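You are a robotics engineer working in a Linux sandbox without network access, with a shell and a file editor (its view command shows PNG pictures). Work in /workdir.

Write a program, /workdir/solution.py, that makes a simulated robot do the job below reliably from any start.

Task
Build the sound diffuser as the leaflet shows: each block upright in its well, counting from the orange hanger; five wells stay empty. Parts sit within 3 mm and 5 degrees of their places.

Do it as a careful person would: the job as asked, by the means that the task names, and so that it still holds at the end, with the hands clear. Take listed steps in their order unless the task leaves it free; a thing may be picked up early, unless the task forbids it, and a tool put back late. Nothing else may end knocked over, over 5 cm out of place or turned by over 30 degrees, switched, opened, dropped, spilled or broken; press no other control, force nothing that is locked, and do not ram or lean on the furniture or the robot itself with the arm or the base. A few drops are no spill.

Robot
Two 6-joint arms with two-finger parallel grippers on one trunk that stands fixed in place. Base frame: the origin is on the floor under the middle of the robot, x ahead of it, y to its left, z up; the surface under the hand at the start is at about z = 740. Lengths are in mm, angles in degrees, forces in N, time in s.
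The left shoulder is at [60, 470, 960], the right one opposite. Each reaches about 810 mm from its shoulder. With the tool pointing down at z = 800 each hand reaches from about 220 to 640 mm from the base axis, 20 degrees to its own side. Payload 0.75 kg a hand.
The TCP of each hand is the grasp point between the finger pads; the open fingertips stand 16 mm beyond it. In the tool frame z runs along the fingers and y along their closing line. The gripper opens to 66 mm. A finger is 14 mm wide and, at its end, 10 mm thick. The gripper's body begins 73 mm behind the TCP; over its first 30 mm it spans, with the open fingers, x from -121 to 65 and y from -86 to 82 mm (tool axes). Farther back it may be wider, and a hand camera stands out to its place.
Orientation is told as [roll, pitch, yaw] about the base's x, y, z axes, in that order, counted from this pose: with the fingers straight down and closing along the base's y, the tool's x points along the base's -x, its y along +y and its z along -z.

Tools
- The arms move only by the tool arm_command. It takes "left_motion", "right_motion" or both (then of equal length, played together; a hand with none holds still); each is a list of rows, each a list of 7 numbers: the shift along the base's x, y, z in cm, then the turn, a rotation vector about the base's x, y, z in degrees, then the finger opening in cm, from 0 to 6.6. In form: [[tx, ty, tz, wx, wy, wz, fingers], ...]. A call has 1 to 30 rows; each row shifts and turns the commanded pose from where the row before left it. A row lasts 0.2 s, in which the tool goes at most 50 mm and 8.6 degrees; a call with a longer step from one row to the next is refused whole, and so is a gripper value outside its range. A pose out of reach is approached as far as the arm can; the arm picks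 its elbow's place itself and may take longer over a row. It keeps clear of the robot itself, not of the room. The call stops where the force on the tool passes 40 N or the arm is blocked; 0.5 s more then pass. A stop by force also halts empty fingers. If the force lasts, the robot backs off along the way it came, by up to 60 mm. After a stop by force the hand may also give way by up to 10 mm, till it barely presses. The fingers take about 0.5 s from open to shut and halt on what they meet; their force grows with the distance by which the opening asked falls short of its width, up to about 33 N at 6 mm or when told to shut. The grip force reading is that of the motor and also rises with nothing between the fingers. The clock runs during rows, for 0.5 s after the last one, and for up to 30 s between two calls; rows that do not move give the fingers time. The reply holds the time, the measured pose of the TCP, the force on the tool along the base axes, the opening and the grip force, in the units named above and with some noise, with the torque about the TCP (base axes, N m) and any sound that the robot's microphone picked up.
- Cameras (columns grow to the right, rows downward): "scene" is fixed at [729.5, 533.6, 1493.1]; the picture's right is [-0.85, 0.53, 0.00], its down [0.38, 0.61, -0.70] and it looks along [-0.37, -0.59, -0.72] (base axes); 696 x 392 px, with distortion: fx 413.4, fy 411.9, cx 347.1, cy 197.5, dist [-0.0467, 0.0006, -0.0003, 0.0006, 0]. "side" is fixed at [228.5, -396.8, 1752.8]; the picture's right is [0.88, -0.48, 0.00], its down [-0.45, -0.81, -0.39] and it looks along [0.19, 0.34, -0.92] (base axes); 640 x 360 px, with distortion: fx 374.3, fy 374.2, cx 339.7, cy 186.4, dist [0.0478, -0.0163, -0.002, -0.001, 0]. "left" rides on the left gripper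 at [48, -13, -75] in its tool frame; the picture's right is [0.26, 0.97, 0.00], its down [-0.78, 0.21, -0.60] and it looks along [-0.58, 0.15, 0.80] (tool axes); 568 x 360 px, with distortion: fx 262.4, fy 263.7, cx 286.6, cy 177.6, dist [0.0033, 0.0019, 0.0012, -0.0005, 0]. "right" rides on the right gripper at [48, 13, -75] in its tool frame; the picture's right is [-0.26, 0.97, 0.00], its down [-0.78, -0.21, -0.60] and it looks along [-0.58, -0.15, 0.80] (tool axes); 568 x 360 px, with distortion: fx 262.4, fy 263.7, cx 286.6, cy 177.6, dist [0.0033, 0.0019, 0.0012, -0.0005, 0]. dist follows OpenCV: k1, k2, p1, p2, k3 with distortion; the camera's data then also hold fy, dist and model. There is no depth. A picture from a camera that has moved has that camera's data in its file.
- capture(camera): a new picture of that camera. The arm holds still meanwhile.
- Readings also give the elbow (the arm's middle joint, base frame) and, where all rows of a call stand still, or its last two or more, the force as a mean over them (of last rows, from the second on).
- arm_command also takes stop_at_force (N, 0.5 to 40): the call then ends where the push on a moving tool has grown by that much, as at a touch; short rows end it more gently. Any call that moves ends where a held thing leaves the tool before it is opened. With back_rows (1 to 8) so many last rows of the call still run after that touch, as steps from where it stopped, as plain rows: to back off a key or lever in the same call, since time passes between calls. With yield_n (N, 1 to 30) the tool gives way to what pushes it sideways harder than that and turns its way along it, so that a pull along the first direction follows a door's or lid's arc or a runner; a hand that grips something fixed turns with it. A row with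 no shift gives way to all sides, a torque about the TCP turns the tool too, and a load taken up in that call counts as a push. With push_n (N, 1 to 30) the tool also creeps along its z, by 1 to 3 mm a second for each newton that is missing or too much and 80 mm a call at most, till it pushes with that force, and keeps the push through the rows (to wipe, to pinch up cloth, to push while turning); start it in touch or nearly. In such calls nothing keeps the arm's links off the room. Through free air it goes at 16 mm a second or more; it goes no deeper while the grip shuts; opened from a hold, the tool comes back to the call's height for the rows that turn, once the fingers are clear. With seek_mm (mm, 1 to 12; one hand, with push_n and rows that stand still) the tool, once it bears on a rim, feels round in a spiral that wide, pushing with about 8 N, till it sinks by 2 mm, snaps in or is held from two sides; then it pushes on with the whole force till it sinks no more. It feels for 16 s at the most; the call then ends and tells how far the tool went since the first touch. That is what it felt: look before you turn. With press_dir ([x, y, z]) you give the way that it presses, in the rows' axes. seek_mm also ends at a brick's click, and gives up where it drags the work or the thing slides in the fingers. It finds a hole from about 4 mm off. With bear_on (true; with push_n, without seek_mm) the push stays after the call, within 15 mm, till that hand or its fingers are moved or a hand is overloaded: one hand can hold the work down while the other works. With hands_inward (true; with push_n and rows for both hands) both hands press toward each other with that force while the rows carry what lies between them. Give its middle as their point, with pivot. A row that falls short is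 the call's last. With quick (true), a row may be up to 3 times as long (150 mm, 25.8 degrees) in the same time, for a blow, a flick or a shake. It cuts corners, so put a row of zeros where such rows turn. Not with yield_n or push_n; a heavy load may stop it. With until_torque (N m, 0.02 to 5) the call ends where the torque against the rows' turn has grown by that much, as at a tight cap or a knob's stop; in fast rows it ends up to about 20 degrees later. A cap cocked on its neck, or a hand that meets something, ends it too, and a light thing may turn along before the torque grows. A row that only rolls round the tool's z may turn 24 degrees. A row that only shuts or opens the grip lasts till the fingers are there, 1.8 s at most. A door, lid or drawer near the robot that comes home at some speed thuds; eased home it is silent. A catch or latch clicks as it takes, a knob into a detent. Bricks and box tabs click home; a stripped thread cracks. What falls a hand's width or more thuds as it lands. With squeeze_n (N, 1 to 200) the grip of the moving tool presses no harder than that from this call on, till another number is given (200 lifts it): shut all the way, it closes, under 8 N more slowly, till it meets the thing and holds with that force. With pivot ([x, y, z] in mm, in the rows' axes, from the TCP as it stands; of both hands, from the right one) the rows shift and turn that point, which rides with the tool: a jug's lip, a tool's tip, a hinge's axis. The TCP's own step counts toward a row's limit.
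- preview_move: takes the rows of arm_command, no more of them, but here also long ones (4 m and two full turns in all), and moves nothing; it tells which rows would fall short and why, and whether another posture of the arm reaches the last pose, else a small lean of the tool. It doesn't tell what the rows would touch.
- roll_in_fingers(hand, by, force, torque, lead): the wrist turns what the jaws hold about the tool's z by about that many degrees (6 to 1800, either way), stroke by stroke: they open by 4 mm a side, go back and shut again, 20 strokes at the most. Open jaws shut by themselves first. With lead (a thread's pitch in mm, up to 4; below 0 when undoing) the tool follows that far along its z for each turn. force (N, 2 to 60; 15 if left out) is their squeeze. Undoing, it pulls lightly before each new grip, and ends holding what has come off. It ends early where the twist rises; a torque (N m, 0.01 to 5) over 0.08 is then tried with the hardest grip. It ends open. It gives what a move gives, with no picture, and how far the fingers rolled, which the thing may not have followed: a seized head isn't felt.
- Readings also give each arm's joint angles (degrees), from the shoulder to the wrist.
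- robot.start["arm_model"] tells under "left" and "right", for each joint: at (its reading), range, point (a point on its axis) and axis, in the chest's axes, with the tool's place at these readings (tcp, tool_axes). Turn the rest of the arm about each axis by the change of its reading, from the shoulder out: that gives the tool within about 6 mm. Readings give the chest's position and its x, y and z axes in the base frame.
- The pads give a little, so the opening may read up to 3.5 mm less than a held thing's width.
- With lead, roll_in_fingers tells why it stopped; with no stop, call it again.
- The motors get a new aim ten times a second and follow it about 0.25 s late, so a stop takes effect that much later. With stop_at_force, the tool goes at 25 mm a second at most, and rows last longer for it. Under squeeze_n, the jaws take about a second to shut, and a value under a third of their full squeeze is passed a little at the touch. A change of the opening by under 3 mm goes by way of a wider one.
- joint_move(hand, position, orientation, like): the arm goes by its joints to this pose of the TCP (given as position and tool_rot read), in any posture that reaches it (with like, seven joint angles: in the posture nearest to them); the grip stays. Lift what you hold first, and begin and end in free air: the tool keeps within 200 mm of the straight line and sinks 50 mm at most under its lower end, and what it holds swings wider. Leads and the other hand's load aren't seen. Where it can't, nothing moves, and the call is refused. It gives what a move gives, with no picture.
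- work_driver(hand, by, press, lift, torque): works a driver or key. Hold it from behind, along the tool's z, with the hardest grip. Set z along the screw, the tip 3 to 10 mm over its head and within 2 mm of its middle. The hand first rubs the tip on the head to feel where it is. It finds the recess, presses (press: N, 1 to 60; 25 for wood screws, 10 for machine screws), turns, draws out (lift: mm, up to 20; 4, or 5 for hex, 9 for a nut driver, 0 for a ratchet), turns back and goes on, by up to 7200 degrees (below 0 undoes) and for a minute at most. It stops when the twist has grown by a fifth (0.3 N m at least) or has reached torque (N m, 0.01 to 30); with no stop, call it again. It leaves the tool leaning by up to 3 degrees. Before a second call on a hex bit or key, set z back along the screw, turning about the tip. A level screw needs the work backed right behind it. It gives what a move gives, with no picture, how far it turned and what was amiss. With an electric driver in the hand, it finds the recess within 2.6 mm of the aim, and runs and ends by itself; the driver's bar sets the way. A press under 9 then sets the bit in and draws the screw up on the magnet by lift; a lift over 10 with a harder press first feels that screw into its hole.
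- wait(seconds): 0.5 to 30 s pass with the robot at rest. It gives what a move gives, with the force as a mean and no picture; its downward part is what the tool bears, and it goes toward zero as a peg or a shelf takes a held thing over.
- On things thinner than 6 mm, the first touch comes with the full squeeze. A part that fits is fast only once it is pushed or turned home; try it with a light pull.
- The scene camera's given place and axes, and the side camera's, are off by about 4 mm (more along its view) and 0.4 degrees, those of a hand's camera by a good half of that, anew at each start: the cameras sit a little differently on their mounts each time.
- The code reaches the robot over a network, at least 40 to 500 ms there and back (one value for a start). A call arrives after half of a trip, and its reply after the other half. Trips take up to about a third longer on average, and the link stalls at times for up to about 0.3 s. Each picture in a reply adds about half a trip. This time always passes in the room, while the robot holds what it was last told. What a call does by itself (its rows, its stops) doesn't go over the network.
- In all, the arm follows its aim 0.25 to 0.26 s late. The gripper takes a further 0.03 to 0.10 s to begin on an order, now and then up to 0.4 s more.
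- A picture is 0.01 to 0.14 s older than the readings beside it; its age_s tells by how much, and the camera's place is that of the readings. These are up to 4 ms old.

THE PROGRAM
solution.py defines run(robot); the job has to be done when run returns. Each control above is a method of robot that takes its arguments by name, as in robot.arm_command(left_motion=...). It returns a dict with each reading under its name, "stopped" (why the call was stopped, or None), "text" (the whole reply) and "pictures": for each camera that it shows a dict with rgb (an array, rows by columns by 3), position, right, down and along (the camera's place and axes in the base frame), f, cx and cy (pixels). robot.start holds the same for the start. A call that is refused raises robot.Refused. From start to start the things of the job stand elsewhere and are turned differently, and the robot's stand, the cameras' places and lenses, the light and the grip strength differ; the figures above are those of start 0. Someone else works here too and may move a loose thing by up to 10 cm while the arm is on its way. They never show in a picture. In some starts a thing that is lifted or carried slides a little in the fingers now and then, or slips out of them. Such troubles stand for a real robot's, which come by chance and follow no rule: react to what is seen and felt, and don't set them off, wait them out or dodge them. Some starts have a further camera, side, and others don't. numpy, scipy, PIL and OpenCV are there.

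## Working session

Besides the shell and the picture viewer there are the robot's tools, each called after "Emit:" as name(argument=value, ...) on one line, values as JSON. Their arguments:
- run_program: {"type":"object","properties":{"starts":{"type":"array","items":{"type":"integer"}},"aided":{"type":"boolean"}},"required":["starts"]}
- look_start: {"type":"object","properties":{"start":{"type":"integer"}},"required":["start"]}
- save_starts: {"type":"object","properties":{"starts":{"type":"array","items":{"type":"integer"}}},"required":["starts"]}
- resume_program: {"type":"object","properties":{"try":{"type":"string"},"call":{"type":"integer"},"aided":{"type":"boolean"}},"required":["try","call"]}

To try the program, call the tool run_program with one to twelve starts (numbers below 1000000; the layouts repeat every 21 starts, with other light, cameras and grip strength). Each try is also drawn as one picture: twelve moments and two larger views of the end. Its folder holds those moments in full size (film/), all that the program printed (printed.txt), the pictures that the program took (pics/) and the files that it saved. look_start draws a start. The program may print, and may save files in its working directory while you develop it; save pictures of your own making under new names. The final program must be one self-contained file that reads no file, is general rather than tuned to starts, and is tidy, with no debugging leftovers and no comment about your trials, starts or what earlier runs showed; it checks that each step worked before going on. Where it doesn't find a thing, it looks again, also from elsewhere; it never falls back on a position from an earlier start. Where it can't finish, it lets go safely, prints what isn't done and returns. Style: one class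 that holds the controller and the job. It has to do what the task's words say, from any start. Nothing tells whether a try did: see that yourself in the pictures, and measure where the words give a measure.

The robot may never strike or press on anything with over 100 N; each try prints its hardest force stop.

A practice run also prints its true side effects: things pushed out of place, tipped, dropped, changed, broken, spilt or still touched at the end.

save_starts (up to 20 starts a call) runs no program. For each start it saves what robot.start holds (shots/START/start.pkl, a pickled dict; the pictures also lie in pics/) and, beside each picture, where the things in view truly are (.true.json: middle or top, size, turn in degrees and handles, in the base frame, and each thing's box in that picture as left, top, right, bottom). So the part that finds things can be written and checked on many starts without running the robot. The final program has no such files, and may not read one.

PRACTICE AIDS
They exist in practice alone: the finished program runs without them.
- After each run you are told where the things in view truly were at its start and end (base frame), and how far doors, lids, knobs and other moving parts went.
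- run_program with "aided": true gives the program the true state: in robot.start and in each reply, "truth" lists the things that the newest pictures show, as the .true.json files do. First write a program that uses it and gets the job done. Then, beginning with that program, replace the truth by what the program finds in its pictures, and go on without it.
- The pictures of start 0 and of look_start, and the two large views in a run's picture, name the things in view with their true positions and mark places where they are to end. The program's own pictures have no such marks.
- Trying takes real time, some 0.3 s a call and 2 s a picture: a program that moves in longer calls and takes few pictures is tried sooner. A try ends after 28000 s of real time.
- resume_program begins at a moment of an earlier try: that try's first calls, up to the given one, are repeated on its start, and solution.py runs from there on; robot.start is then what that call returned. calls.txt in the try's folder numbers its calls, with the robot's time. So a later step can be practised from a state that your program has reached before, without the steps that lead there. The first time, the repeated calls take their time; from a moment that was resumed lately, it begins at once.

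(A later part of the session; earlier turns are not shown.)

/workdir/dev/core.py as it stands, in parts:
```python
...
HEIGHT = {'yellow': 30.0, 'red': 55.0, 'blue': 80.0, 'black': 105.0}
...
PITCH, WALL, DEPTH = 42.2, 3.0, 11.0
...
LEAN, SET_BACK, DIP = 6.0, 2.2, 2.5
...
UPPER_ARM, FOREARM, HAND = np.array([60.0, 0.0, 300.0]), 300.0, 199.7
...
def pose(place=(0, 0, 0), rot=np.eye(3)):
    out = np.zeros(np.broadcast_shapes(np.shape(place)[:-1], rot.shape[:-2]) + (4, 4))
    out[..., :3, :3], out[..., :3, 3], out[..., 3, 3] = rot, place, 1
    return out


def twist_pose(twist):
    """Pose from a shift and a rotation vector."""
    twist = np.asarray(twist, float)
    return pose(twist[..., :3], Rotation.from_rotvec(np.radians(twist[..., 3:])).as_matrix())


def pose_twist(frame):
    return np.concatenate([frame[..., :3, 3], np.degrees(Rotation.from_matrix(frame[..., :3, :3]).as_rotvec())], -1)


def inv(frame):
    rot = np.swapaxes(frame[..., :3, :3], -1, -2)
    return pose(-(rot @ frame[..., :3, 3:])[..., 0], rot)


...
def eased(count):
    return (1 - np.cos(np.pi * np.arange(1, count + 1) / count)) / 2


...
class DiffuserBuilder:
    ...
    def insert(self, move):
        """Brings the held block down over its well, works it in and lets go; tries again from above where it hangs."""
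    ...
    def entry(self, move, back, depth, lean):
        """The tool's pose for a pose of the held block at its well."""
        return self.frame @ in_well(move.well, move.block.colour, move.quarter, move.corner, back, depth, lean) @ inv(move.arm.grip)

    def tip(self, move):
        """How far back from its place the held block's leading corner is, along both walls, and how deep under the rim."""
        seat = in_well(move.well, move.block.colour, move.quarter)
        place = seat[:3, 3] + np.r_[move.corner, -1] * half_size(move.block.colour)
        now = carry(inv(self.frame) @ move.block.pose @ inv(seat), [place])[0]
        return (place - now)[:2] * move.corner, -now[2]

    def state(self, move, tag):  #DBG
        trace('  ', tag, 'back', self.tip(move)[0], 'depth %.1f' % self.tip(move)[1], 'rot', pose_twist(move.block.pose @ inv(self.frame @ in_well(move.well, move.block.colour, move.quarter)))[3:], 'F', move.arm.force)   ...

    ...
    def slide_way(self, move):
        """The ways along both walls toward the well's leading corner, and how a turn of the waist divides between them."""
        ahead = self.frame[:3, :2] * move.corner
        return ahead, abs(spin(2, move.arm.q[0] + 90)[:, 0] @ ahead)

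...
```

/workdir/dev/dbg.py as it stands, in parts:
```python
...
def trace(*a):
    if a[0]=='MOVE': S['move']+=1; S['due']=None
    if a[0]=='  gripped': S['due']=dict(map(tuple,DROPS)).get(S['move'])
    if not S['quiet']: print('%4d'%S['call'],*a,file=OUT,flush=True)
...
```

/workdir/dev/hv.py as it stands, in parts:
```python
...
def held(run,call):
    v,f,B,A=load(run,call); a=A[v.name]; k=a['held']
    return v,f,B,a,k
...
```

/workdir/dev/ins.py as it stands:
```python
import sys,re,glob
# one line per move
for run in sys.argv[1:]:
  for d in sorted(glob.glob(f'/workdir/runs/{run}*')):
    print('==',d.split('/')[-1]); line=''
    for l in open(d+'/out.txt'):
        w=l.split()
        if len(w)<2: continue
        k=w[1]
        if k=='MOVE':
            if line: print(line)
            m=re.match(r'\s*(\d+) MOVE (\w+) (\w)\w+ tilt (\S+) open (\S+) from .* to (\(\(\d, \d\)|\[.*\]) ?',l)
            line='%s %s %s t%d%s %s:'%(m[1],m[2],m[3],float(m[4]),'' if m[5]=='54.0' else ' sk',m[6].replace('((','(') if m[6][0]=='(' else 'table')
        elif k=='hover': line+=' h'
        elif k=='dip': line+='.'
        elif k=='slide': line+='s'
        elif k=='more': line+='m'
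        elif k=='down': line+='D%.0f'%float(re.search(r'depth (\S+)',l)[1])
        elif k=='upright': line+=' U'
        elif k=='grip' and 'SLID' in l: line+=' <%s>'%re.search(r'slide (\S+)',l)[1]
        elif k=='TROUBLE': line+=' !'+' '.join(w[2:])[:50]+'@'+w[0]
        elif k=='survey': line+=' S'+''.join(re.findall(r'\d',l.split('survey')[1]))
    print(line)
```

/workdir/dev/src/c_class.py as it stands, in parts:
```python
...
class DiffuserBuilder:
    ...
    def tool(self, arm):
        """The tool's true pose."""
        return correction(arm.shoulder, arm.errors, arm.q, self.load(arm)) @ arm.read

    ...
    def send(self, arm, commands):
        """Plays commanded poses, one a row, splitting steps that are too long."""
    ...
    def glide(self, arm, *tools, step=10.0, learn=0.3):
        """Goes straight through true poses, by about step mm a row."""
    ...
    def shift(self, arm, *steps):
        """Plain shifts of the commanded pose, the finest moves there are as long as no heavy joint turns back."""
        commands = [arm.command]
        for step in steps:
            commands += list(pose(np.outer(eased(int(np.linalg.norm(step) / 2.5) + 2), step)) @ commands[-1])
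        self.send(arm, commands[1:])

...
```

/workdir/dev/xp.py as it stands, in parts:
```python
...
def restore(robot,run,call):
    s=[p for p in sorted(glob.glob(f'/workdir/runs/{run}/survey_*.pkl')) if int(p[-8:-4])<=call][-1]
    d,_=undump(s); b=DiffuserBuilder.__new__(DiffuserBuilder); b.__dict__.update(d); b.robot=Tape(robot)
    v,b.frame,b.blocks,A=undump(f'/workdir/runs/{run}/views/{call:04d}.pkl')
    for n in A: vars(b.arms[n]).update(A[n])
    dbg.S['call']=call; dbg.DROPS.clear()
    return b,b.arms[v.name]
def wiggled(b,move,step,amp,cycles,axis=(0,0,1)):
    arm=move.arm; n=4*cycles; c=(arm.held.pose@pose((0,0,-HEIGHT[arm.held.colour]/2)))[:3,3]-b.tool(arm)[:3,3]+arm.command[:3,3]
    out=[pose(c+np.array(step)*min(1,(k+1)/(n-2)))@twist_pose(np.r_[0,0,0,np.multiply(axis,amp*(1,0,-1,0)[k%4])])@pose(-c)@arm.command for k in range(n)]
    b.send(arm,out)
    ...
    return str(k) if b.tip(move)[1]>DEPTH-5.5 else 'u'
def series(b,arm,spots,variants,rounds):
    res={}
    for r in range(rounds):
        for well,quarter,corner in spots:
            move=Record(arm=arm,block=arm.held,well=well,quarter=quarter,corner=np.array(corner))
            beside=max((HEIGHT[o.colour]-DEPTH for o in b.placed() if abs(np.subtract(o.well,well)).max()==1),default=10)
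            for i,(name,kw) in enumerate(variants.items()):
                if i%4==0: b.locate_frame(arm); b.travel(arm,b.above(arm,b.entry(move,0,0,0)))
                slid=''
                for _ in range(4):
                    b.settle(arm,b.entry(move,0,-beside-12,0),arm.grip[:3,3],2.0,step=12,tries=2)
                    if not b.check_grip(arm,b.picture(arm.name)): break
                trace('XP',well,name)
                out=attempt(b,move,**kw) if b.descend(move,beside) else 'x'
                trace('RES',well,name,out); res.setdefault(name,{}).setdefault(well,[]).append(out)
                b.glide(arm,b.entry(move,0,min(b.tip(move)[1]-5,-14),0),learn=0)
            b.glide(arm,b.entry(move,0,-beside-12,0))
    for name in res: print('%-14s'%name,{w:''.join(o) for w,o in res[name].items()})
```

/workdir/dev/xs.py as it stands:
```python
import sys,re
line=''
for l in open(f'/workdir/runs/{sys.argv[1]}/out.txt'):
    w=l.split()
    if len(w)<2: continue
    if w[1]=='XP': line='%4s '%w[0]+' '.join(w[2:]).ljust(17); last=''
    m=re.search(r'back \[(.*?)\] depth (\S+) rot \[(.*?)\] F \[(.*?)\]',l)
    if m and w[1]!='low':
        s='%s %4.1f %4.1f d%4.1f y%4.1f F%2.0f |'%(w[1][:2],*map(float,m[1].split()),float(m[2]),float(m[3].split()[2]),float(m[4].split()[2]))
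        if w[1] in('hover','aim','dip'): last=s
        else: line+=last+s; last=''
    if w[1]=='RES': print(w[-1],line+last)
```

```bash
cd /workdir/dev; python - <<'E'
s=open('xp.py').read()
a=s.index('def wiggled'); b=s.index('def series')
new='''def nudge(b,arm,sway=(0,0,0),step=(0,0,0),amp=0,circ=0):
    cmd=arm.command
    foot=(arm.held.pose@pose((0,0,-HEIGHT[arm.held.colour]/2)))[:3,3]-b.tool(arm)[:3,3]+cmd[:3,3]
    wrist=cmd[:3,3]-cmd[:3,2]*HAND; lever=foot-wrist
    n=8 if amp or circ else int(np.linalg.norm(np.add(sway,step))/2.5)+2
    out=[]
    for k in range(n):
        share=min(1,(k+1)/(n-2)) if amp or circ else eased(n)[k]
        s=np.array(sway,float)*share+circ*np.array([(1,0,-1,0)[k%4],(0,1,0,-1)[k%4],0])*(k<n-1)
        om=np.degrees([-s[1],s[0],0])/lever[2]
        yaw=pose(foot)@twist_pose([0,0,0,0,0,amp*(1,0,-1,0)[k%4]])@pose(-foot)
        out.append(pose(wrist+np.array(step)*share)@twist_pose(np.r_[0,0,0,om])@pose(-wrist)@yaw@cmd)
    b.send(arm,out)
def dip(b,move,wr,DIP):
    arm,(ahead,shares)=move.arm,b.slide_way(move)
    aim=SET_BACK+2*(shares-0.7)
    b.glide(arm,b.entry(move,aim+2*shares,-15,LEAN),b.entry(move,aim+0.5*shares,-9,LEAN),step=4)
    b.state(move,'hover')
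    for _ in range(9):
        back,depth=b.tip(move); off=np.clip(ahead@(back-aim),-3,3)
        if depth>DIP-0.6 or arm.force[2]>(7 if depth>-1 else 9): break
        if abs(back-aim).max()>1.0 and depth<-1:
            if wr: nudge(b,arm,off,(0,0,max((depth+2)/2,-3)))
            else: b.shift(arm,off+(0,0,max((depth+2)/3,-1.5)))
            b.state(move,'aim')
        else:
            if depth<-0.5 and abs(back-aim).max()>1.6: return False
            if wr and depth<-4: nudge(b,arm,off,(0,0,depth+2))
            else: b.shift(arm,(0,0,depth-DIP))
            b.state(move,'dip')
    turned=pose_twist(b.tool(arm)@inv(b.entry(move,0,0,LEAN)))[3:]
    trace('   turned',turned)
    return b.tip(move)[1]>DIP-1.2 and (abs(turned)<[2.5,2.5,1.2]).all()
def attempt(b,move,wr=0,amp=0,circ=0,DIP=1.8):
    arm=move.arm
    if not dip(b,move,wr,DIP): return '-'
    ahead,shares=b.slide_way(move)
    back=b.tip(move)[0]
    if wr:
        rest=back-shares*(back@shares)
        nudge(b,arm,ahead@rest*1.3,ahead@shares*(back@shares+5),amp,circ)
    else: nudge(b,arm,(0,0,0),ahead@shares*min(((back+4)/np.maximum(shares,0.1)).max(),10),amp,circ)
    b.state(move,'slide'); k=0
    for _ in range(3):
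        bk,depth=b.tip(move)
        if depth<DEPTH-4.2 and arm.force[2]<9:
            k+=1
            nudge(b,arm,wr*ahead@np.clip(bk-1,0,2),ahead@shares+(0,0,max(depth-DEPTH+2,-5)),amp,circ)
            b.state(move,'down')
    if b.tip(move)[1]<DEPTH-5: return 'F'
    b.glide(arm,b.entry(move,0,DEPTH-1,0.5),learn=0); b.state(move,'upright')
    return str(k) if b.tip(move)[1]>DEPTH-5.5 else 'u'
'''
open('xp.py','w').write(s[:a]+new+s[b:])
E
cat > ../solution.py <<'E'
import sys; sys.path.insert(0,'/workdir/dev')
from xp import *
def run(robot):
    b,arm=restore(robot,'017_start22',102)
    V={'swig':dict(amp=2.2),'wr':dict(wr=1),'wr_wig':dict(wr=1,amp=2.2),'wr_circ':dict(wr=1,circ=2)}
    series(b,arm,[((0,4),1,(-1,1)),((4,1),1,(1,-1))],V,7)
E
python -c "import xp"
```

```text
(no output)
```

Emit:
resume_program(try="017_start22", call=102)

```text
start 22: the program ran to its end; ended at 1577 s after 775 calls; force stops 0; side effects: block yellow is still touched; picture: runs/020_start22/film.png
truly, at the start (base frame, mm): diffuser block middle [338.0, 325.0, 780.0], turned 42.0 degrees; diffuser block middle [562.0, -198.0, 767.0], turned 90.0 degrees; diffuser block middle [443.0, -170.0, 792.0], turned 62.0 degrees; diffuser block middle [296.0, -38.0, 755.0], turned 8.0 degrees; diffuser block middle [429.0, 266.0, 755.0], turned 141.0 degrees; diffuser block middle [646.0, -226.0, 792.0], turned -37.0 degrees; diffuser block middle [618.0, 302.0, 780.0], turned -142.0 degrees; diffuser block middle [488.0, -281.0, 767.0], turned 21.0 degrees; diffuser block middle [343.0, -281.0, 792.0], turned -35.0 degrees; diffuser block middle [645.0, -366.0, 767.0], turned -128.0 degrees; diffuser block middle [314.0, 123.0, 755.0], turned 13.0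 degrees; diffuser block middle [549.0, 290.0, 780.0], turned 164.0 degrees; diffuser block middle [669.0, 143.0, 780.0], turned 175.0 degrees; diffuser block middle [688.0, 224.0, 755.0], turned -96.0 degrees; diffuser block middle [534.0, -130.0, 767.0], turned -127.0 degrees; diffuser block middle [725.0, -294.0, 792.0], turned 68.0 degrees
truly, at the end (base frame, mm): diffuser block middle [338.0, 325.0, 780.0], turned 42.0 degrees; diffuser block middle [562.0, -198.0, 767.0], turned 90.0 degrees; diffuser block middle [443.0, -170.0, 792.0], turned 62.0 degrees; diffuser block middle [379.0, 60.0, 804.0], turned -1.0 degrees; diffuser block middle [429.0, 266.0, 755.0], turned 141.0 degrees; diffuser block middle [646.0, -226.0, 792.0], turned -37.0 degrees; diffuser block middle [618.0, 302.0, 780.0], turned -142.0 degrees; diffuser block middle [488.0, -281.0, 767.0], turned 21.0 degrees; diffuser block middle [343.0, -281.0, 792.0], turned -35.0 degrees; diffuser block middle [645.0, -366.0, 767.0], turned -128.0 degrees; diffuser block middle [314.0, 123.0, 755.0], turned 13.0 degrees; diffuser block middle [549.0, 290.0, 780.0], turned 164.0 degrees; diffuser block middle [669.0, 143.0, 780.0], turned 175.0 degrees; diffuser block middle [688.0, 224.0, 755.0], turned -96.0 degrees; diffuser block middle [534.0, -130.0, 767.0], turned -127.0 degrees; diffuser block middle [725.0, -294.0, 792.0], turned 68.0 degrees
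swig           {(0, 4): 'F10F2F1', (4, 1): '02200FF'}
wr             {(0, 4): '2F-FF3F', (4, 1): 'F22F-2F'}
wr_wig         {(0, 4): '-2F11F3', (4, 1): '0001-00'}
wr_circ        {(0, 4): '2211F-F', (4, 1): '21FF121'}
```

```bash
cd /workdir/dev; python xs.py 020_start22 | sort -k5,5 -s | cut -c1-220; grep -A9 "XP (0, 4) wr_wig" ../runs/020_start22/out.txt | cut -c1-150 | head -80
```

```text
F  108 (0, 4) swig      di  1.8  0.8 d 1.7 y-0.2 F 2 |sl  1.7 -0.8 d 2.8 y-1.2 F 2 |do  2.0 -0.8 d 3.1 y-1.3 F 4 |do  3.2 -1.3 d 3.8 y-1.0 F10 |
0  161 (4, 1) swig      di  1.8  1.9 d 2.8 y 0.1 F 4 |sl  3.1 -1.5 d10.9 y 0.4 F-2 |up  1.6 -1.0 d 9.3 y 0.3 F 4 |
1  211 (0, 4) swig      ai  1.2  1.6 d 2.5 y-0.2 F 0 |sl -1.3  0.3 d 4.5 y-0.7 F 0 |do -1.0  0.3 d 7.2 y-0.9 F 0 |up -0.8 -0.2 d 9.2 y 0.0 F 3 |
2  270 (4, 1) swig      di  2.4  1.8 d 1.3 y-0.0 F 3 |sl  1.1  1.1 d 3.4 y-0.1 F 2 |do  0.6  0.6 d 6.2 y 0.3 F 2 |do  0.9  0.6 d11.4 y 0.2 F 2 |up  0.6 -0.5 d10.5 y 0.2 F 2 |
0  330 (0, 4) swig      ai  0.8  2.7 d 2.9 y-0.3 F 2 |sl -0.7  0.7 d 7.0 y-1.0 F-0 |up -1.5 -0.2 d 7.9 y 0.1 F 2 |
2  388 (4, 1) swig      di  1.7  2.0 d 1.7 y 0.0 F 2 |sl  1.2  1.5 d 3.3 y 0.1 F 3 |do  1.0  1.5 d 4.1 y 0.2 F 4 |do  1.3  1.3 d11.5 y 0.4 F 2 |up  0.1  1.7 d 9.9 y 0.1 F-4 |
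F  442 (0, 4) swig      ai  1.4  1.6 d 1.3 y-0.3 F 0 |sl -2.2 -2.3 d-2.1 y-1.1 F 1 |do -1.5 -7.2 d-0.6 y-0.7 F 3 |do -1.8 -9.8 d-0.1 y-1.2 F 6 |do -1.7 -11.8 d 0.1 y-1.1 F 7 |
0  497 (4, 1) swig      di  2.2  1.1 d 1.2 y 0.2 F 2 |sl  3.5 -1.9 d 9.7 y 0.4 F-0 |up  2.1 -1.4 d 9.5 y 0.3 F 3 |
2  550 (0, 4) swig      di  1.2  1.4 d 1.2 y-0.4 F 1 |sl -0.3 -0.3 d 2.5 y-0.8 F 0 |do -0.1 -0.3 d 4.5 y-1.0 F 4 |do  0.0  0.2 d10.0 y-1.0 F 3 |up -1.5  0.4 d 9.2 y 0.1 F 2 |
0  611 (4, 1) swig      di  2.3  2.2 d 2.4 y 0.1 F 4 |sl  3.0 -1.4 d11.0 y 0.5 F-1 |up  1.6 -1.4 d 9.8 y 0.2 F 5 |
F  654 (0, 4) swig      ho -1.6  6.1 d 1.2 y-0.2 F-1 |sl -8.7 -2.6 d-4.7 y-0.6 F 2 |do -7.3 -4.6 d-0.8 y-1.1 F 1 |do -7.2 -6.8 d-0.5 y-0.8 F 4 |do -6.5 -8.7 d-0.1 y-0.6 F 8 |
F  704 (4, 1) swig      di  0.9  3.8 d 0.7 y 0.2 F 6 |sl  1.3  4.7 d 3.3 y 0.3 F 3 |do  1.1  5.5 d 3.6 y 0.4 F 8 |do  0.9  7.4 d 3.5 y 0.5 F11 |
1  769 (0, 4) swig      di  3.3  0.4 d 1.8 y-0.2 F 1 |sl -0.1  0.1 d 6.2 y-1.4 F-1 |do -1.2  0.4 d 8.2 y-1.3 F 1 |up -1.5 -0.4 d11.4 y-0.2 F 3 |
F  825 (4, 1) swig      ai  3.0 -0.2 d 2.7 y 0.1 F-2 |sl  0.3 -2.4 d-0.1 y 0.5 F-1 |do -5.0 -3.8 d 0.0 y 0.1 F 2 |do -5.3 -2.9 d 1.2 y 0.3 F 3 |do -5.9 -1.6 d 2.8 y 0.2 F 3 |
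2  119 (0, 4) wr        di  1.1  1.6 d 3.1 y-0.4 F 4 |sl -1.1  0.3 d 4.4 y-0.5 F 1 |do -0.3 -0.5 d 5.6 y-0.5 F 4 |do -0.5 -0.3 d 9.2 y-0.5 F 4 |up -0.4 -0.7 d 7.6 y-0.1 F 2 |
F  172 (4, 1) wr        di  3.7 -0.8 d 2.2 y 0.1 F 4 |sl  1.6 -0.3 d 3.7 y 0.2 F 3 |do  1.5 -0.2 d 3.9 y 0.3 F 7 |do  0.4  1.6 d 4.3 y 0.4 F10 |
F  226 (0, 4) wr        di  0.3  3.5 d 1.2 y-0.4 F 2 |sl  1.5 -0.6 d 1.3 y-0.7 F 1 |do  2.4 -0.7 d 1.6 y-0.7 F 4 |do  3.6 -0.6 d 4.0 y-0.8 F 9 |do  4.1 -0.7 d 4.2 y-0.9 F12 |
2  284 (4, 1) wr        di  2.9  1.6 d 2.3 y-0.1 F 2 |sl  0.1 -0.6 d 2.9 y 0.2 F 2 |do  0.3 -0.3 d 6.3 y 0.2 F 4 |do  0.6  0.0 d 8.9 y 0.2 F 5 |up -0.1 -0.2 d 8.7 y-0.2 F 2 |
-  341 (0, 4) wr        di  0.7  3.9 d 0.5 y-0.4 F 1 |
2  401 (4, 1) wr        di  2.8  2.1 d 1.6 y-0.0 F 2 |sl  0.3  0.4 d 2.0 y 0.3 F 3 |do  0.4  0.7 d 4.9 y 0.4 F 3 |do  0.8  1.0 d 8.0 y 0.5 F 4 |up -0.1  1.3 d 7.7 y 0.2 F 2 |
F  456 (0, 4) wr        ai -1.2  4.1 d 1.8 y-0.4 F 0 |sl  0.7 -0.4 d 3.5 y-0.5 F 1 |do  1.4 -0.6 d 3.6 y-0.4 F 3 |do  2.7 -0.9 d 3.9 y-0.5 F 8 |do  3.5 -1.4 d 4.3 y-0.6 F14 |
F  508 (4, 1) wr        di  1.7  2.9 d 1.3 y 0.0 F 4 |sl  2.0  2.5 d 2.8 y 0.4 F 4 |do  2.0  2.1 d 2.9 y 0.5 F 7 |do  1.7  2.0 d 3.1 y 0.5 F12 |
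F  566 (0, 4) wr        di  2.2  0.8 d 2.5 y-0.6 F 2 |sl  1.7  0.8 d 3.0 y-0.6 F 2 |do  1.8  0.6 d 3.5 y-0.7 F 8 |do  1.9  0.8 d 3.5 y-0.8 F 8 |do  2.2  0.6 d 3.6 y-0.8 F12 |
-  622 (4, 1) wr        di  3.0  0.1 d-0.7 y-0.2 F 2 |
3  664 (0, 4) wr        di  0.6  1.8 d 3.3 y-0.4 F 1 |sl -0.8 -0.7 d 4.1 y-0.4 F 1 |do -0.1 -0.6 d 4.9 y-0.5 F 3 |do  0.1 -0.5 d 5.3 y-0.6 F 3 |do  0.4 -0.6 d 6.4 y-0.6 F 6 |up -1.5  0.1 d 7.7 y-0.1 F 3 |
2  721 (4, 1) wr        di  2.3  1.3 d 2.3 y 0.1 F 3 |sl  1.2  0.3 d 2.7 y 0.4 F 3 |do  1.5  0.4 d 4.8 y 0.5 F 5 |do  2.2  0.1 d10.4 y 0.4 F 4 |up  0.2  1.7 d 7.5 y 0.0 F 2 |
F  782 (0, 4) wr        di  0.6  3.1 d 2.0 y-0.1 F 1 |sl  0.7  2.2 d 3.0 y-0.6 F 2 |do  1.7  1.4 d 3.2 y-0.7 F 4 |do  2.6  0.8 d 3.5 y-0.8 F 9 |
F  843 (4, 1) wr        di  1.6  2.5 d 1.5 y-0.3 F 4 |sl  1.4  0.8 d 2.4 y 0.3 F 2 |do  1.4  0.0 d 3.0 y 0.3 F 7 |do  1.3  0.5 d 3.5 y 0.3 F11 |
2  143 (0, 4) wr_circ   di  1.1  2.4 d 1.2 y-0.2 F 2 |sl -1.0 -0.8 d 5.6 y-0.5 F 1 |do -0.9 -0.8 d 6.0 y-0.5 F 3 |do -0.0 -0.2 d11.6 y-0.7 F 0 |up -0.7 -1.0 d 5.9 y-0.2 F 2 |
2  193 (4, 1) wr_circ   di  3.7 -0.8 d 2.1 y 0.1 F 3 |sl  0.7 -0.3 d 3.8 y 0.6 F 2 |do  0.4  0.4 d 5.5 y 0.5 F 4 |do  0.6  1.3 d 8.9 y 0.4 F 3 |up -0.2 -0.1 d 7.7 y 0.1 F 1 |
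2  252 (0, 4) wr_circ   di  0.3  1.1 d 1.3 y-0.1 F 2 |sl -0.6 -1.5 d 3.8 y-0.5 F 3 |do -0.5 -1.1 d 5.7 y-0.5 F 3 |do -0.2 -0.4 d11.0 y-0.6 F 1 |up -1.2 -0.7 d 6.3 y-0.1 F 2 |
1  311 (4, 1) wr_circ   di  2.3  2.3 d 1.7 y-0.1 F 3 |sl  1.6 -1.8 d 4.4 y-0.0 F 1 |do  1.2 -1.3 d 6.8 y 0.1 F 4 |up  0.6 -1.2 d 8.5 y 0.1 F 2 |
1  368 (0, 4) wr_circ   di  1.3  3.2 d 2.4 y-0.4 F 2 |sl -1.5 -0.2 d 4.2 y-0.3 F 1 |do -1.1  0.2 d 8.7 y-0.6 F 2 |up -0.9 -0.4 d 7.2 y-0.1 F 2 |
F  425 (4, 1) wr_circ   ai  1.6 -0.5 d 1.2 y 0.1 F 1 |sl  0.6  0.2 d 0.4 y 0.5 F 4 |do  1.3  1.4 d 3.0 y 0.5 F 6 |do  1.2  2.3 d 3.1 y 0.4 F 8 |do  1.1  3.4 d 3.6 y 0.7 F13 |
1  480 (0, 4) wr_circ   di  2.3  1.2 d 1.2 y-0.4 F 3 |sl -1.2 -0.5 d 5.2 y-0.5 F 0 |do -1.0 -0.4 d 7.2 y-0.6 F 3 |up -0.9 -0.9 d 6.7 y 0.2 F 2 |
F  533 (4, 1) wr_circ   di  2.6 -0.7 d 2.2 y 0.2 F 2 |sl  1.7  1.1 d 2.4 y 0.0 F 3 |do  1.7  2.9 d 3.3 y 0.4 F 4 |do  1.5  3.7 d 3.1 y 0.5 F 9 |do  1.4  4.1 d 3.2 y 0.6 F11 |
F  590 (0, 4) wr_circ   di  1.8  2.2 d 1.4 y-0.3 F 3 |sl  0.1  1.2 d 3.4 y-0.4 F 4 |do  0.7  1.0 d 3.6 y-0.5 F 7 |do  1.8  1.0 d 4.1 y-0.6 F12 |
1  637 (4, 1) wr_circ   di  1.8  2.1 d 2.3 y-0.0 F 4 |sl  1.7 -1.8 d 5.1 y 0.1 F 3 |do  2.5 -1.6 d 9.2 y 0.6 F 3 |up  1.6 -1.0 d 8.7 y 0.5 F 4 |
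-  690 (0, 4) wr_circ   di  4.0  0.7 d-0.5 y-0.7 F 2 |
2  750 (4, 1) wr_circ   di  3.5 -0.6 d 1.6 y-0.1 F 2 |sl  0.7  0.1 d 1.2 y 0.4 F 2 |do  1.0  0.9 d 3.7 y 0.4 F 3 |do  1.3  0.8 d 7.9 y 0.5 F 4 |up  0.3  0.6 d 7.1 y 0.1 F 3 |
F  806 (0, 4) wr_circ   di  0.2  3.6 d 2.9 y-0.2 F 0 |sl  0.8  1.0 d 3.5 y-0.7 F 2 |do  2.1  1.0 d 3.8 y-0.8 F 5 |do  3.2  0.5 d 3.9 y-0.9 F 9 |
1  866 (4, 1) wr_circ   di  1.7  2.2 d 2.6 y-0.1 F 3 |sl  1.1 -0.7 d 3.3 y 0.2 F 2 |do  1.6 -0.4 d 7.6 y 0.0 F 3 |up  0.5  0.0 d 7.7 y 0.2 F 3 |
-  133 (0, 4) wr_wig    di  4.2  0.7 d-0.8 y-0.5 F 2 |
0  184 (4, 1) wr_wig    di  1.2  1.0 d 1.4 y 0.1 F 4 |sl  2.5 -1.4 d 9.4 y 0.2 F 1 |up  0.2  0.6 d 8.6 y 0.2 F 2 |
2  239 (0, 4) wr_wig    di -0.1  3.2 d 1.7 y-0.3 F 2 |sl -0.1 -0.8 d 2.5 y-0.9 F 1 |do  0.7 -1.1 d 4.8 y-0.6 F 6 |do  0.4 -1.0 d 9.8 y-0.9 F 4 |up -0.6 -0.6 d 6.3 y 0.1 F 1 |
0  296 (4, 1) wr_wig    di  1.8  1.6 d 2.5 y-0.0 F 3 |sl  1.7 -0.9 d 9.6 y 0.1 F-0 |up  0.5 -0.6 d 8.1 y 0.2 F 2 |
F  356 (0, 4) wr_wig    ai -1.0  3.8 d 1.7 y-0.4 F 1 |sl  0.5  0.0 d 3.2 y-1.1 F 0 |do  1.5 -0.3 d 3.6 y-1.1 F 3 |do  2.5 -0.5 d 3.8 y-1.3 F 7 |do  3.6 -0.6 d 4.2 y-1.6 F10 |
0  412 (4, 1) wr_wig    di  1.9  2.6 d 1.4 y-0.4 F 2 |sl  2.7 -0.9 d 8.6 y 0.3 F-0 |up  1.4 -0.9 d 9.0 y 0.3 F 3 |
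1  469 (0, 4) wr_wig    di  1.0  0.8 d 3.6 y-0.6 F 2 |sl -0.8 -0.9 d 2.9 y-1.1 F 1 |do -0.1 -0.6 d 7.2 y-0.9 F 1 |up -0.3 -0.1 d 6.3 y-0.2 F 2 |
1  521 (4, 1) wr_wig    di  2.7  1.0 d 2.8 y 0.1 F 4 |sl  2.3  0.6 d 3.2 y-0.0 F 4 |do  2.5 -1.0 d11.6 y 0.4 F 3 |up  1.9 -1.1 d 8.6 y 0.2 F 4 |
1  578 (0, 4) wr_wig    di  3.6  0.8 d 2.0 y-0.6 F 2 |sl -1.9  1.1 d 6.0 y-0.9 F 2 |do -2.5  2.0 d10.7 y-1.1 F 2 |up -2.8  1.4 d 8.2 y 0.2 F 4 |
-  629 (4, 1) wr_wig    di  2.9 -0.0 d-0.7 y 0.1 F 3 |
F  678 (0, 4) wr_wig    di  1.6  2.5 d 2.5 y-0.4 F 2 |sl  0.2  2.3 d 3.5 y-1.0 F 3 |do  1.2  2.0 d 3.4 y-1.2 F 4 |do  2.6  1.5 d 3.8 y-1.2 F11 |
0  735 (4, 1) wr_wig    di  3.2  2.4 d 1.3 y 0.2 F 2 |sl  1.7 -0.3 d 7.0 y 0.3 F 0 |up  0.7  0.6 d 7.9 y 0.2 F 4 |
3  793 (0, 4) wr_wig    di  1.7  2.1 d 1.4 y-0.2 F 2 |sl -1.9  0.7 d 2.9 y-1.1 F 1 |do -1.6  0.7 d 4.9 y-0.9 F 8 |do -2.0  0.6 d 5.3 y-1.0 F 6 |do -0.9  0.1 d12.2 y-1.0 F 9 |up -2.5 -0.1 d 9.1 y-0.1 F 2 |
0  854 (4, 1) wr_wig    di  1.4  3.4 d 1.2 y-0.2 F 3 |sl  2.9 -1.7 d 8.9 y 0.1 F-1 |up  0.5  0.3 d 7.3 y 0.2 F 3 |
 133 XP (0, 4) wr_wig
 134    low back [-0.6  0. ] depth -12.3 rot [0.  0.  0.1] F [18.3 13.9 -2.6]
 135    hover back [2.1 4.4] depth -6.5 rot [-6.2 -5.7 -0.2] F [ 1.7 -0.7  1.1]
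 136    aim back [2.1 1.1] depth -5.3 rot [-5.7 -6.  -0.3] F [5.7 4.4 1.6]
 137    aim back [0.8 2.2] depth -3.4 rot [-5.9 -5.7 -0.3] F [-1.6 -2.2  0.8]
 138    aim back [0.1 2.7] depth -3.3 rot [-6.  -5.6 -0.2] F [-11.8  -9.7   0.4]
 139    aim back [2.8 1.9] depth -3.6 rot [-5.9 -6.3 -0.4] F [-3.8 -3.   2.8]
 140    dip back [4.2 0.7] depth -0.8 rot [-5.5 -6.6 -0.5] F [-4.7 -4.3  1.5]
 140 RES (0, 4) wr_wig -
 142    settle [-0.4 -0.6 -2.3] [-0.3 -0.1  0.2] F [-12.7  -7.8  -0.5]
--
 239 XP (0, 4) wr_wig
 240    low back [-1.1  0.6] depth -9.7 rot [0.1 0.  0. ] F [6.4 4.9 0.7]
 241    hover back [1.7 3.8] depth -5.2 rot [-6.1 -5.9 -0.1] F [6.9 4.6 0.5]
 242    aim back [1.2 3.7] depth -5.1 rot [-6.2 -5.8 -0.1] F [-7.8 -6.9  1.3]
 243    aim back [3.1 1.2] depth -5.5 rot [-5.5 -6.2 -0.3] F [ 0.1 -0.8  1.2]
 244    aim back [2.4 1.7] depth -1.8 rot [-5.6 -6.2 -0.4] F [5.8 3.2 0.7]
 245    dip back [-0.1  3.2] depth 1.7 rot [-5.9 -5.6 -0.3] F [-14.9 -12.3   1.6]
 245    turned [ 0.1  0.3 -0.3]
 246    slide back [-0.1 -0.8] depth 2.5 rot [-5.7 -5.9 -0.9] F [-13.9 -11.4   1. ]
 247    down back [ 0.7 -1.1] depth 4.8 rot [-5.7 -6.4 -0.6] F [10.5  4.8  6.4]
--
 356 XP (0, 4) wr_wig
 357    low back [ 0.8 -0.5] depth -16.8 rot [ 0.1 -0.4 -0.2] F [1.5 2.  2.6]
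 358    hover back [2.5 4.6] depth -7.9 rot [-6.1 -6.  -0.2] F [3.7 2.5 1.5]
 359    aim back [1.8 1.8] depth -6.5 rot [-5.6 -5.8 -0.3] F [-1.4 -1.1  1.6]
 360    dip back [2.  1.3] depth -3.8 rot [-5.5 -5.9 -0.4] F [ 0.3 -0.9  2.7]
 361    aim back [-1.   3.8] depth 1.7 rot [-6.  -5.3 -0.4] F [-12.9 -11.1   1.3]
 361    turned [-0.   0.8 -0.4]
 362    slide back [0.5 0. ] depth 3.2 rot [-6.  -6.1 -1.1] F [-10.8  -8.9   0.2]
 363    down back [ 1.5 -0.3] depth 3.6 rot [-5.9 -6.4 -1.1] F [-12.8 -11.4   3. ]
 364    down back [ 2.5 -0.5] depth 3.8 rot [-5.7 -6.4 -1.3] F [-13.7 -13.    7. ]
--
 469 XP (0, 4) wr_wig
 470    low back [0.1 0.1] depth -16.7 rot [ 0.1 -0.   0. ] F [-3.6 -3.2  2.2]
 471    hover back [1.9 3.7] depth -6.8 rot [-5.9 -5.8 -0.2] F [0.9 0.3 1.1]
 472    aim back [1.8 3. ] depth -6.6 rot [-5.8 -5.9 -0.2] F [-2.9 -2.9  2.5]
 473    dip back [2.  1.2] depth -0.4 rot [-5.6 -5.9 -0.4] F [5.  4.  0.1]
 474    dip back [1.  0.8] depth 3.6 rot [-5.3 -5.8 -0.6] F [9.5 6.7 1.6]
 474    turned [ 0.6  0.3 -0.6]
 475    slide back [-0.8 -0.9] depth 2.9 rot [-5.7 -5.7 -1.1] F [-6.3 -4.7  0.7]
 476    down back [-0.1 -0.6] depth 7.2 rot [-5.6 -6.  -0.9] F [3.9 1.  1. ]
 477    upright back [-0.3 -0.1] depth 6.3 rot [-0.6 -0.8 -0.2] F [-17.2 -10.2   2. ]
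--
 578 XP (0, 4) wr_wig
 579    low back [-2.   1.9] depth -10.1 rot [-0.5  0.1 -0.1] F [7.2 5.1 1.5]
 580    hover back [-0.2  4.3] depth -4.4 rot [-6.1 -5.7 -0.2] F [4.8 2.3 0.7]
 581    aim back [1.6 2.4] depth -5.1 rot [-5.8 -6.3 -0.3] F [-2.3 -3.7  1.3]
 582    dip back [1.9 2.1] depth -4.0 rot [-5.8 -6.3 -0.3] F [-7.3 -6.6  2.8]
 583    dip back [3.4 1.3] depth -1.0 rot [-5.6 -6.5 -0.5] F [ 0.5 -0.9  2.5]
 584    dip back [3.6 0.8] depth 2.0 rot [-5.5 -6.7 -0.6] F [2.1 1.9 2.1]
 584    turned [ 0.4 -0.6 -0.6]
 585    slide back [-1.9  1.1] depth 6.0 rot [-6.6 -5.9 -0.9] F [ 1.1 -1.1  2. ]
 586    down back [-2.5  2. ] depth 10.7 rot [-6.5 -5.6 -1.1] F [-9.8 -8.7  1.7]
--
 678 XP (0, 4) wr_wig
 679    low back [-6.2  3.9] depth -1.1 rot [-0.9  1.3 -0. ] F [10.6  9.3 -1.4]
 680    hover back [-2.   6.1] depth -2.5 rot [-6.8 -5.1 -0.2] F [-0.1 -0.2  2.1]
 681    aim back [-0.2  4.4] depth -0.4 rot [-6.4 -5.7 -0.4] F [-7.3 -7.3  0.5]
 682    dip back [1.6 2.8] depth -0.6 rot [-6.1 -6.1 -0.4] F [1.6 0.  1.1]
 683    dip back [1.6 2.5] depth 2.5 rot [-6.1 -6.2 -0.4] F [5.4 3.5 1.9]
 683    turned [-0.2 -0.1 -0.4]
 684    slide back [0.2 2.3] depth 3.5 rot [-6.5 -6.2 -1. ] F [8.  4.  3.2]
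 685    down back [1.2 2. ] depth 3.4 rot [-6.3 -6.3 -1.2] F [-14.4 -14.7   3.7]
 686    down back [2.6 1.5] depth 3.8 rot [-5.8 -6.3 -1.2] F [ 2.1 -1.8 11.2]
--
 793 XP (0, 4) wr_wig
 794    low back [-0.7  0.8] depth -13.6 rot [-0.1 -0.1  0.2] F [17.9 12.6 -2.8]
 795    hover back [0.1 5.1] depth -6.4 rot [-6.6 -5.5 -0.1] F [0.6 0.  2.2]
 796    aim back [1.3 3. ] depth -2.4 rot [-6.1 -5.8 -0.1] F [-2.9 -3.3  1.7]
 797    dip back [1.7 2.1] depth 1.4 rot [-5.9 -6.  -0.2] F [4.5 4.9 1.7]
 797    turned [ 0.1 -0.  -0.2]
 798    slide back [-1.9  0.7] depth 2.9 rot [-6.5 -5.4 -1.1] F [-15.5 -14.4   0.6]
 799    down back [-1.6  0.7] depth 4.9 rot [-6.5 -5.9 -0.9] F [9.5 5.8 7.7]
 800    down back [-2.   0.6] depth 5.3 rot [-6.4 -5.8 -1. ] F [-3.6 -5.   6.5]
 801    down back [-0.9  0.1] depth 12.2 rot [-6.5 -6.  -1. ] F [10.6  6.8  8.7]
```

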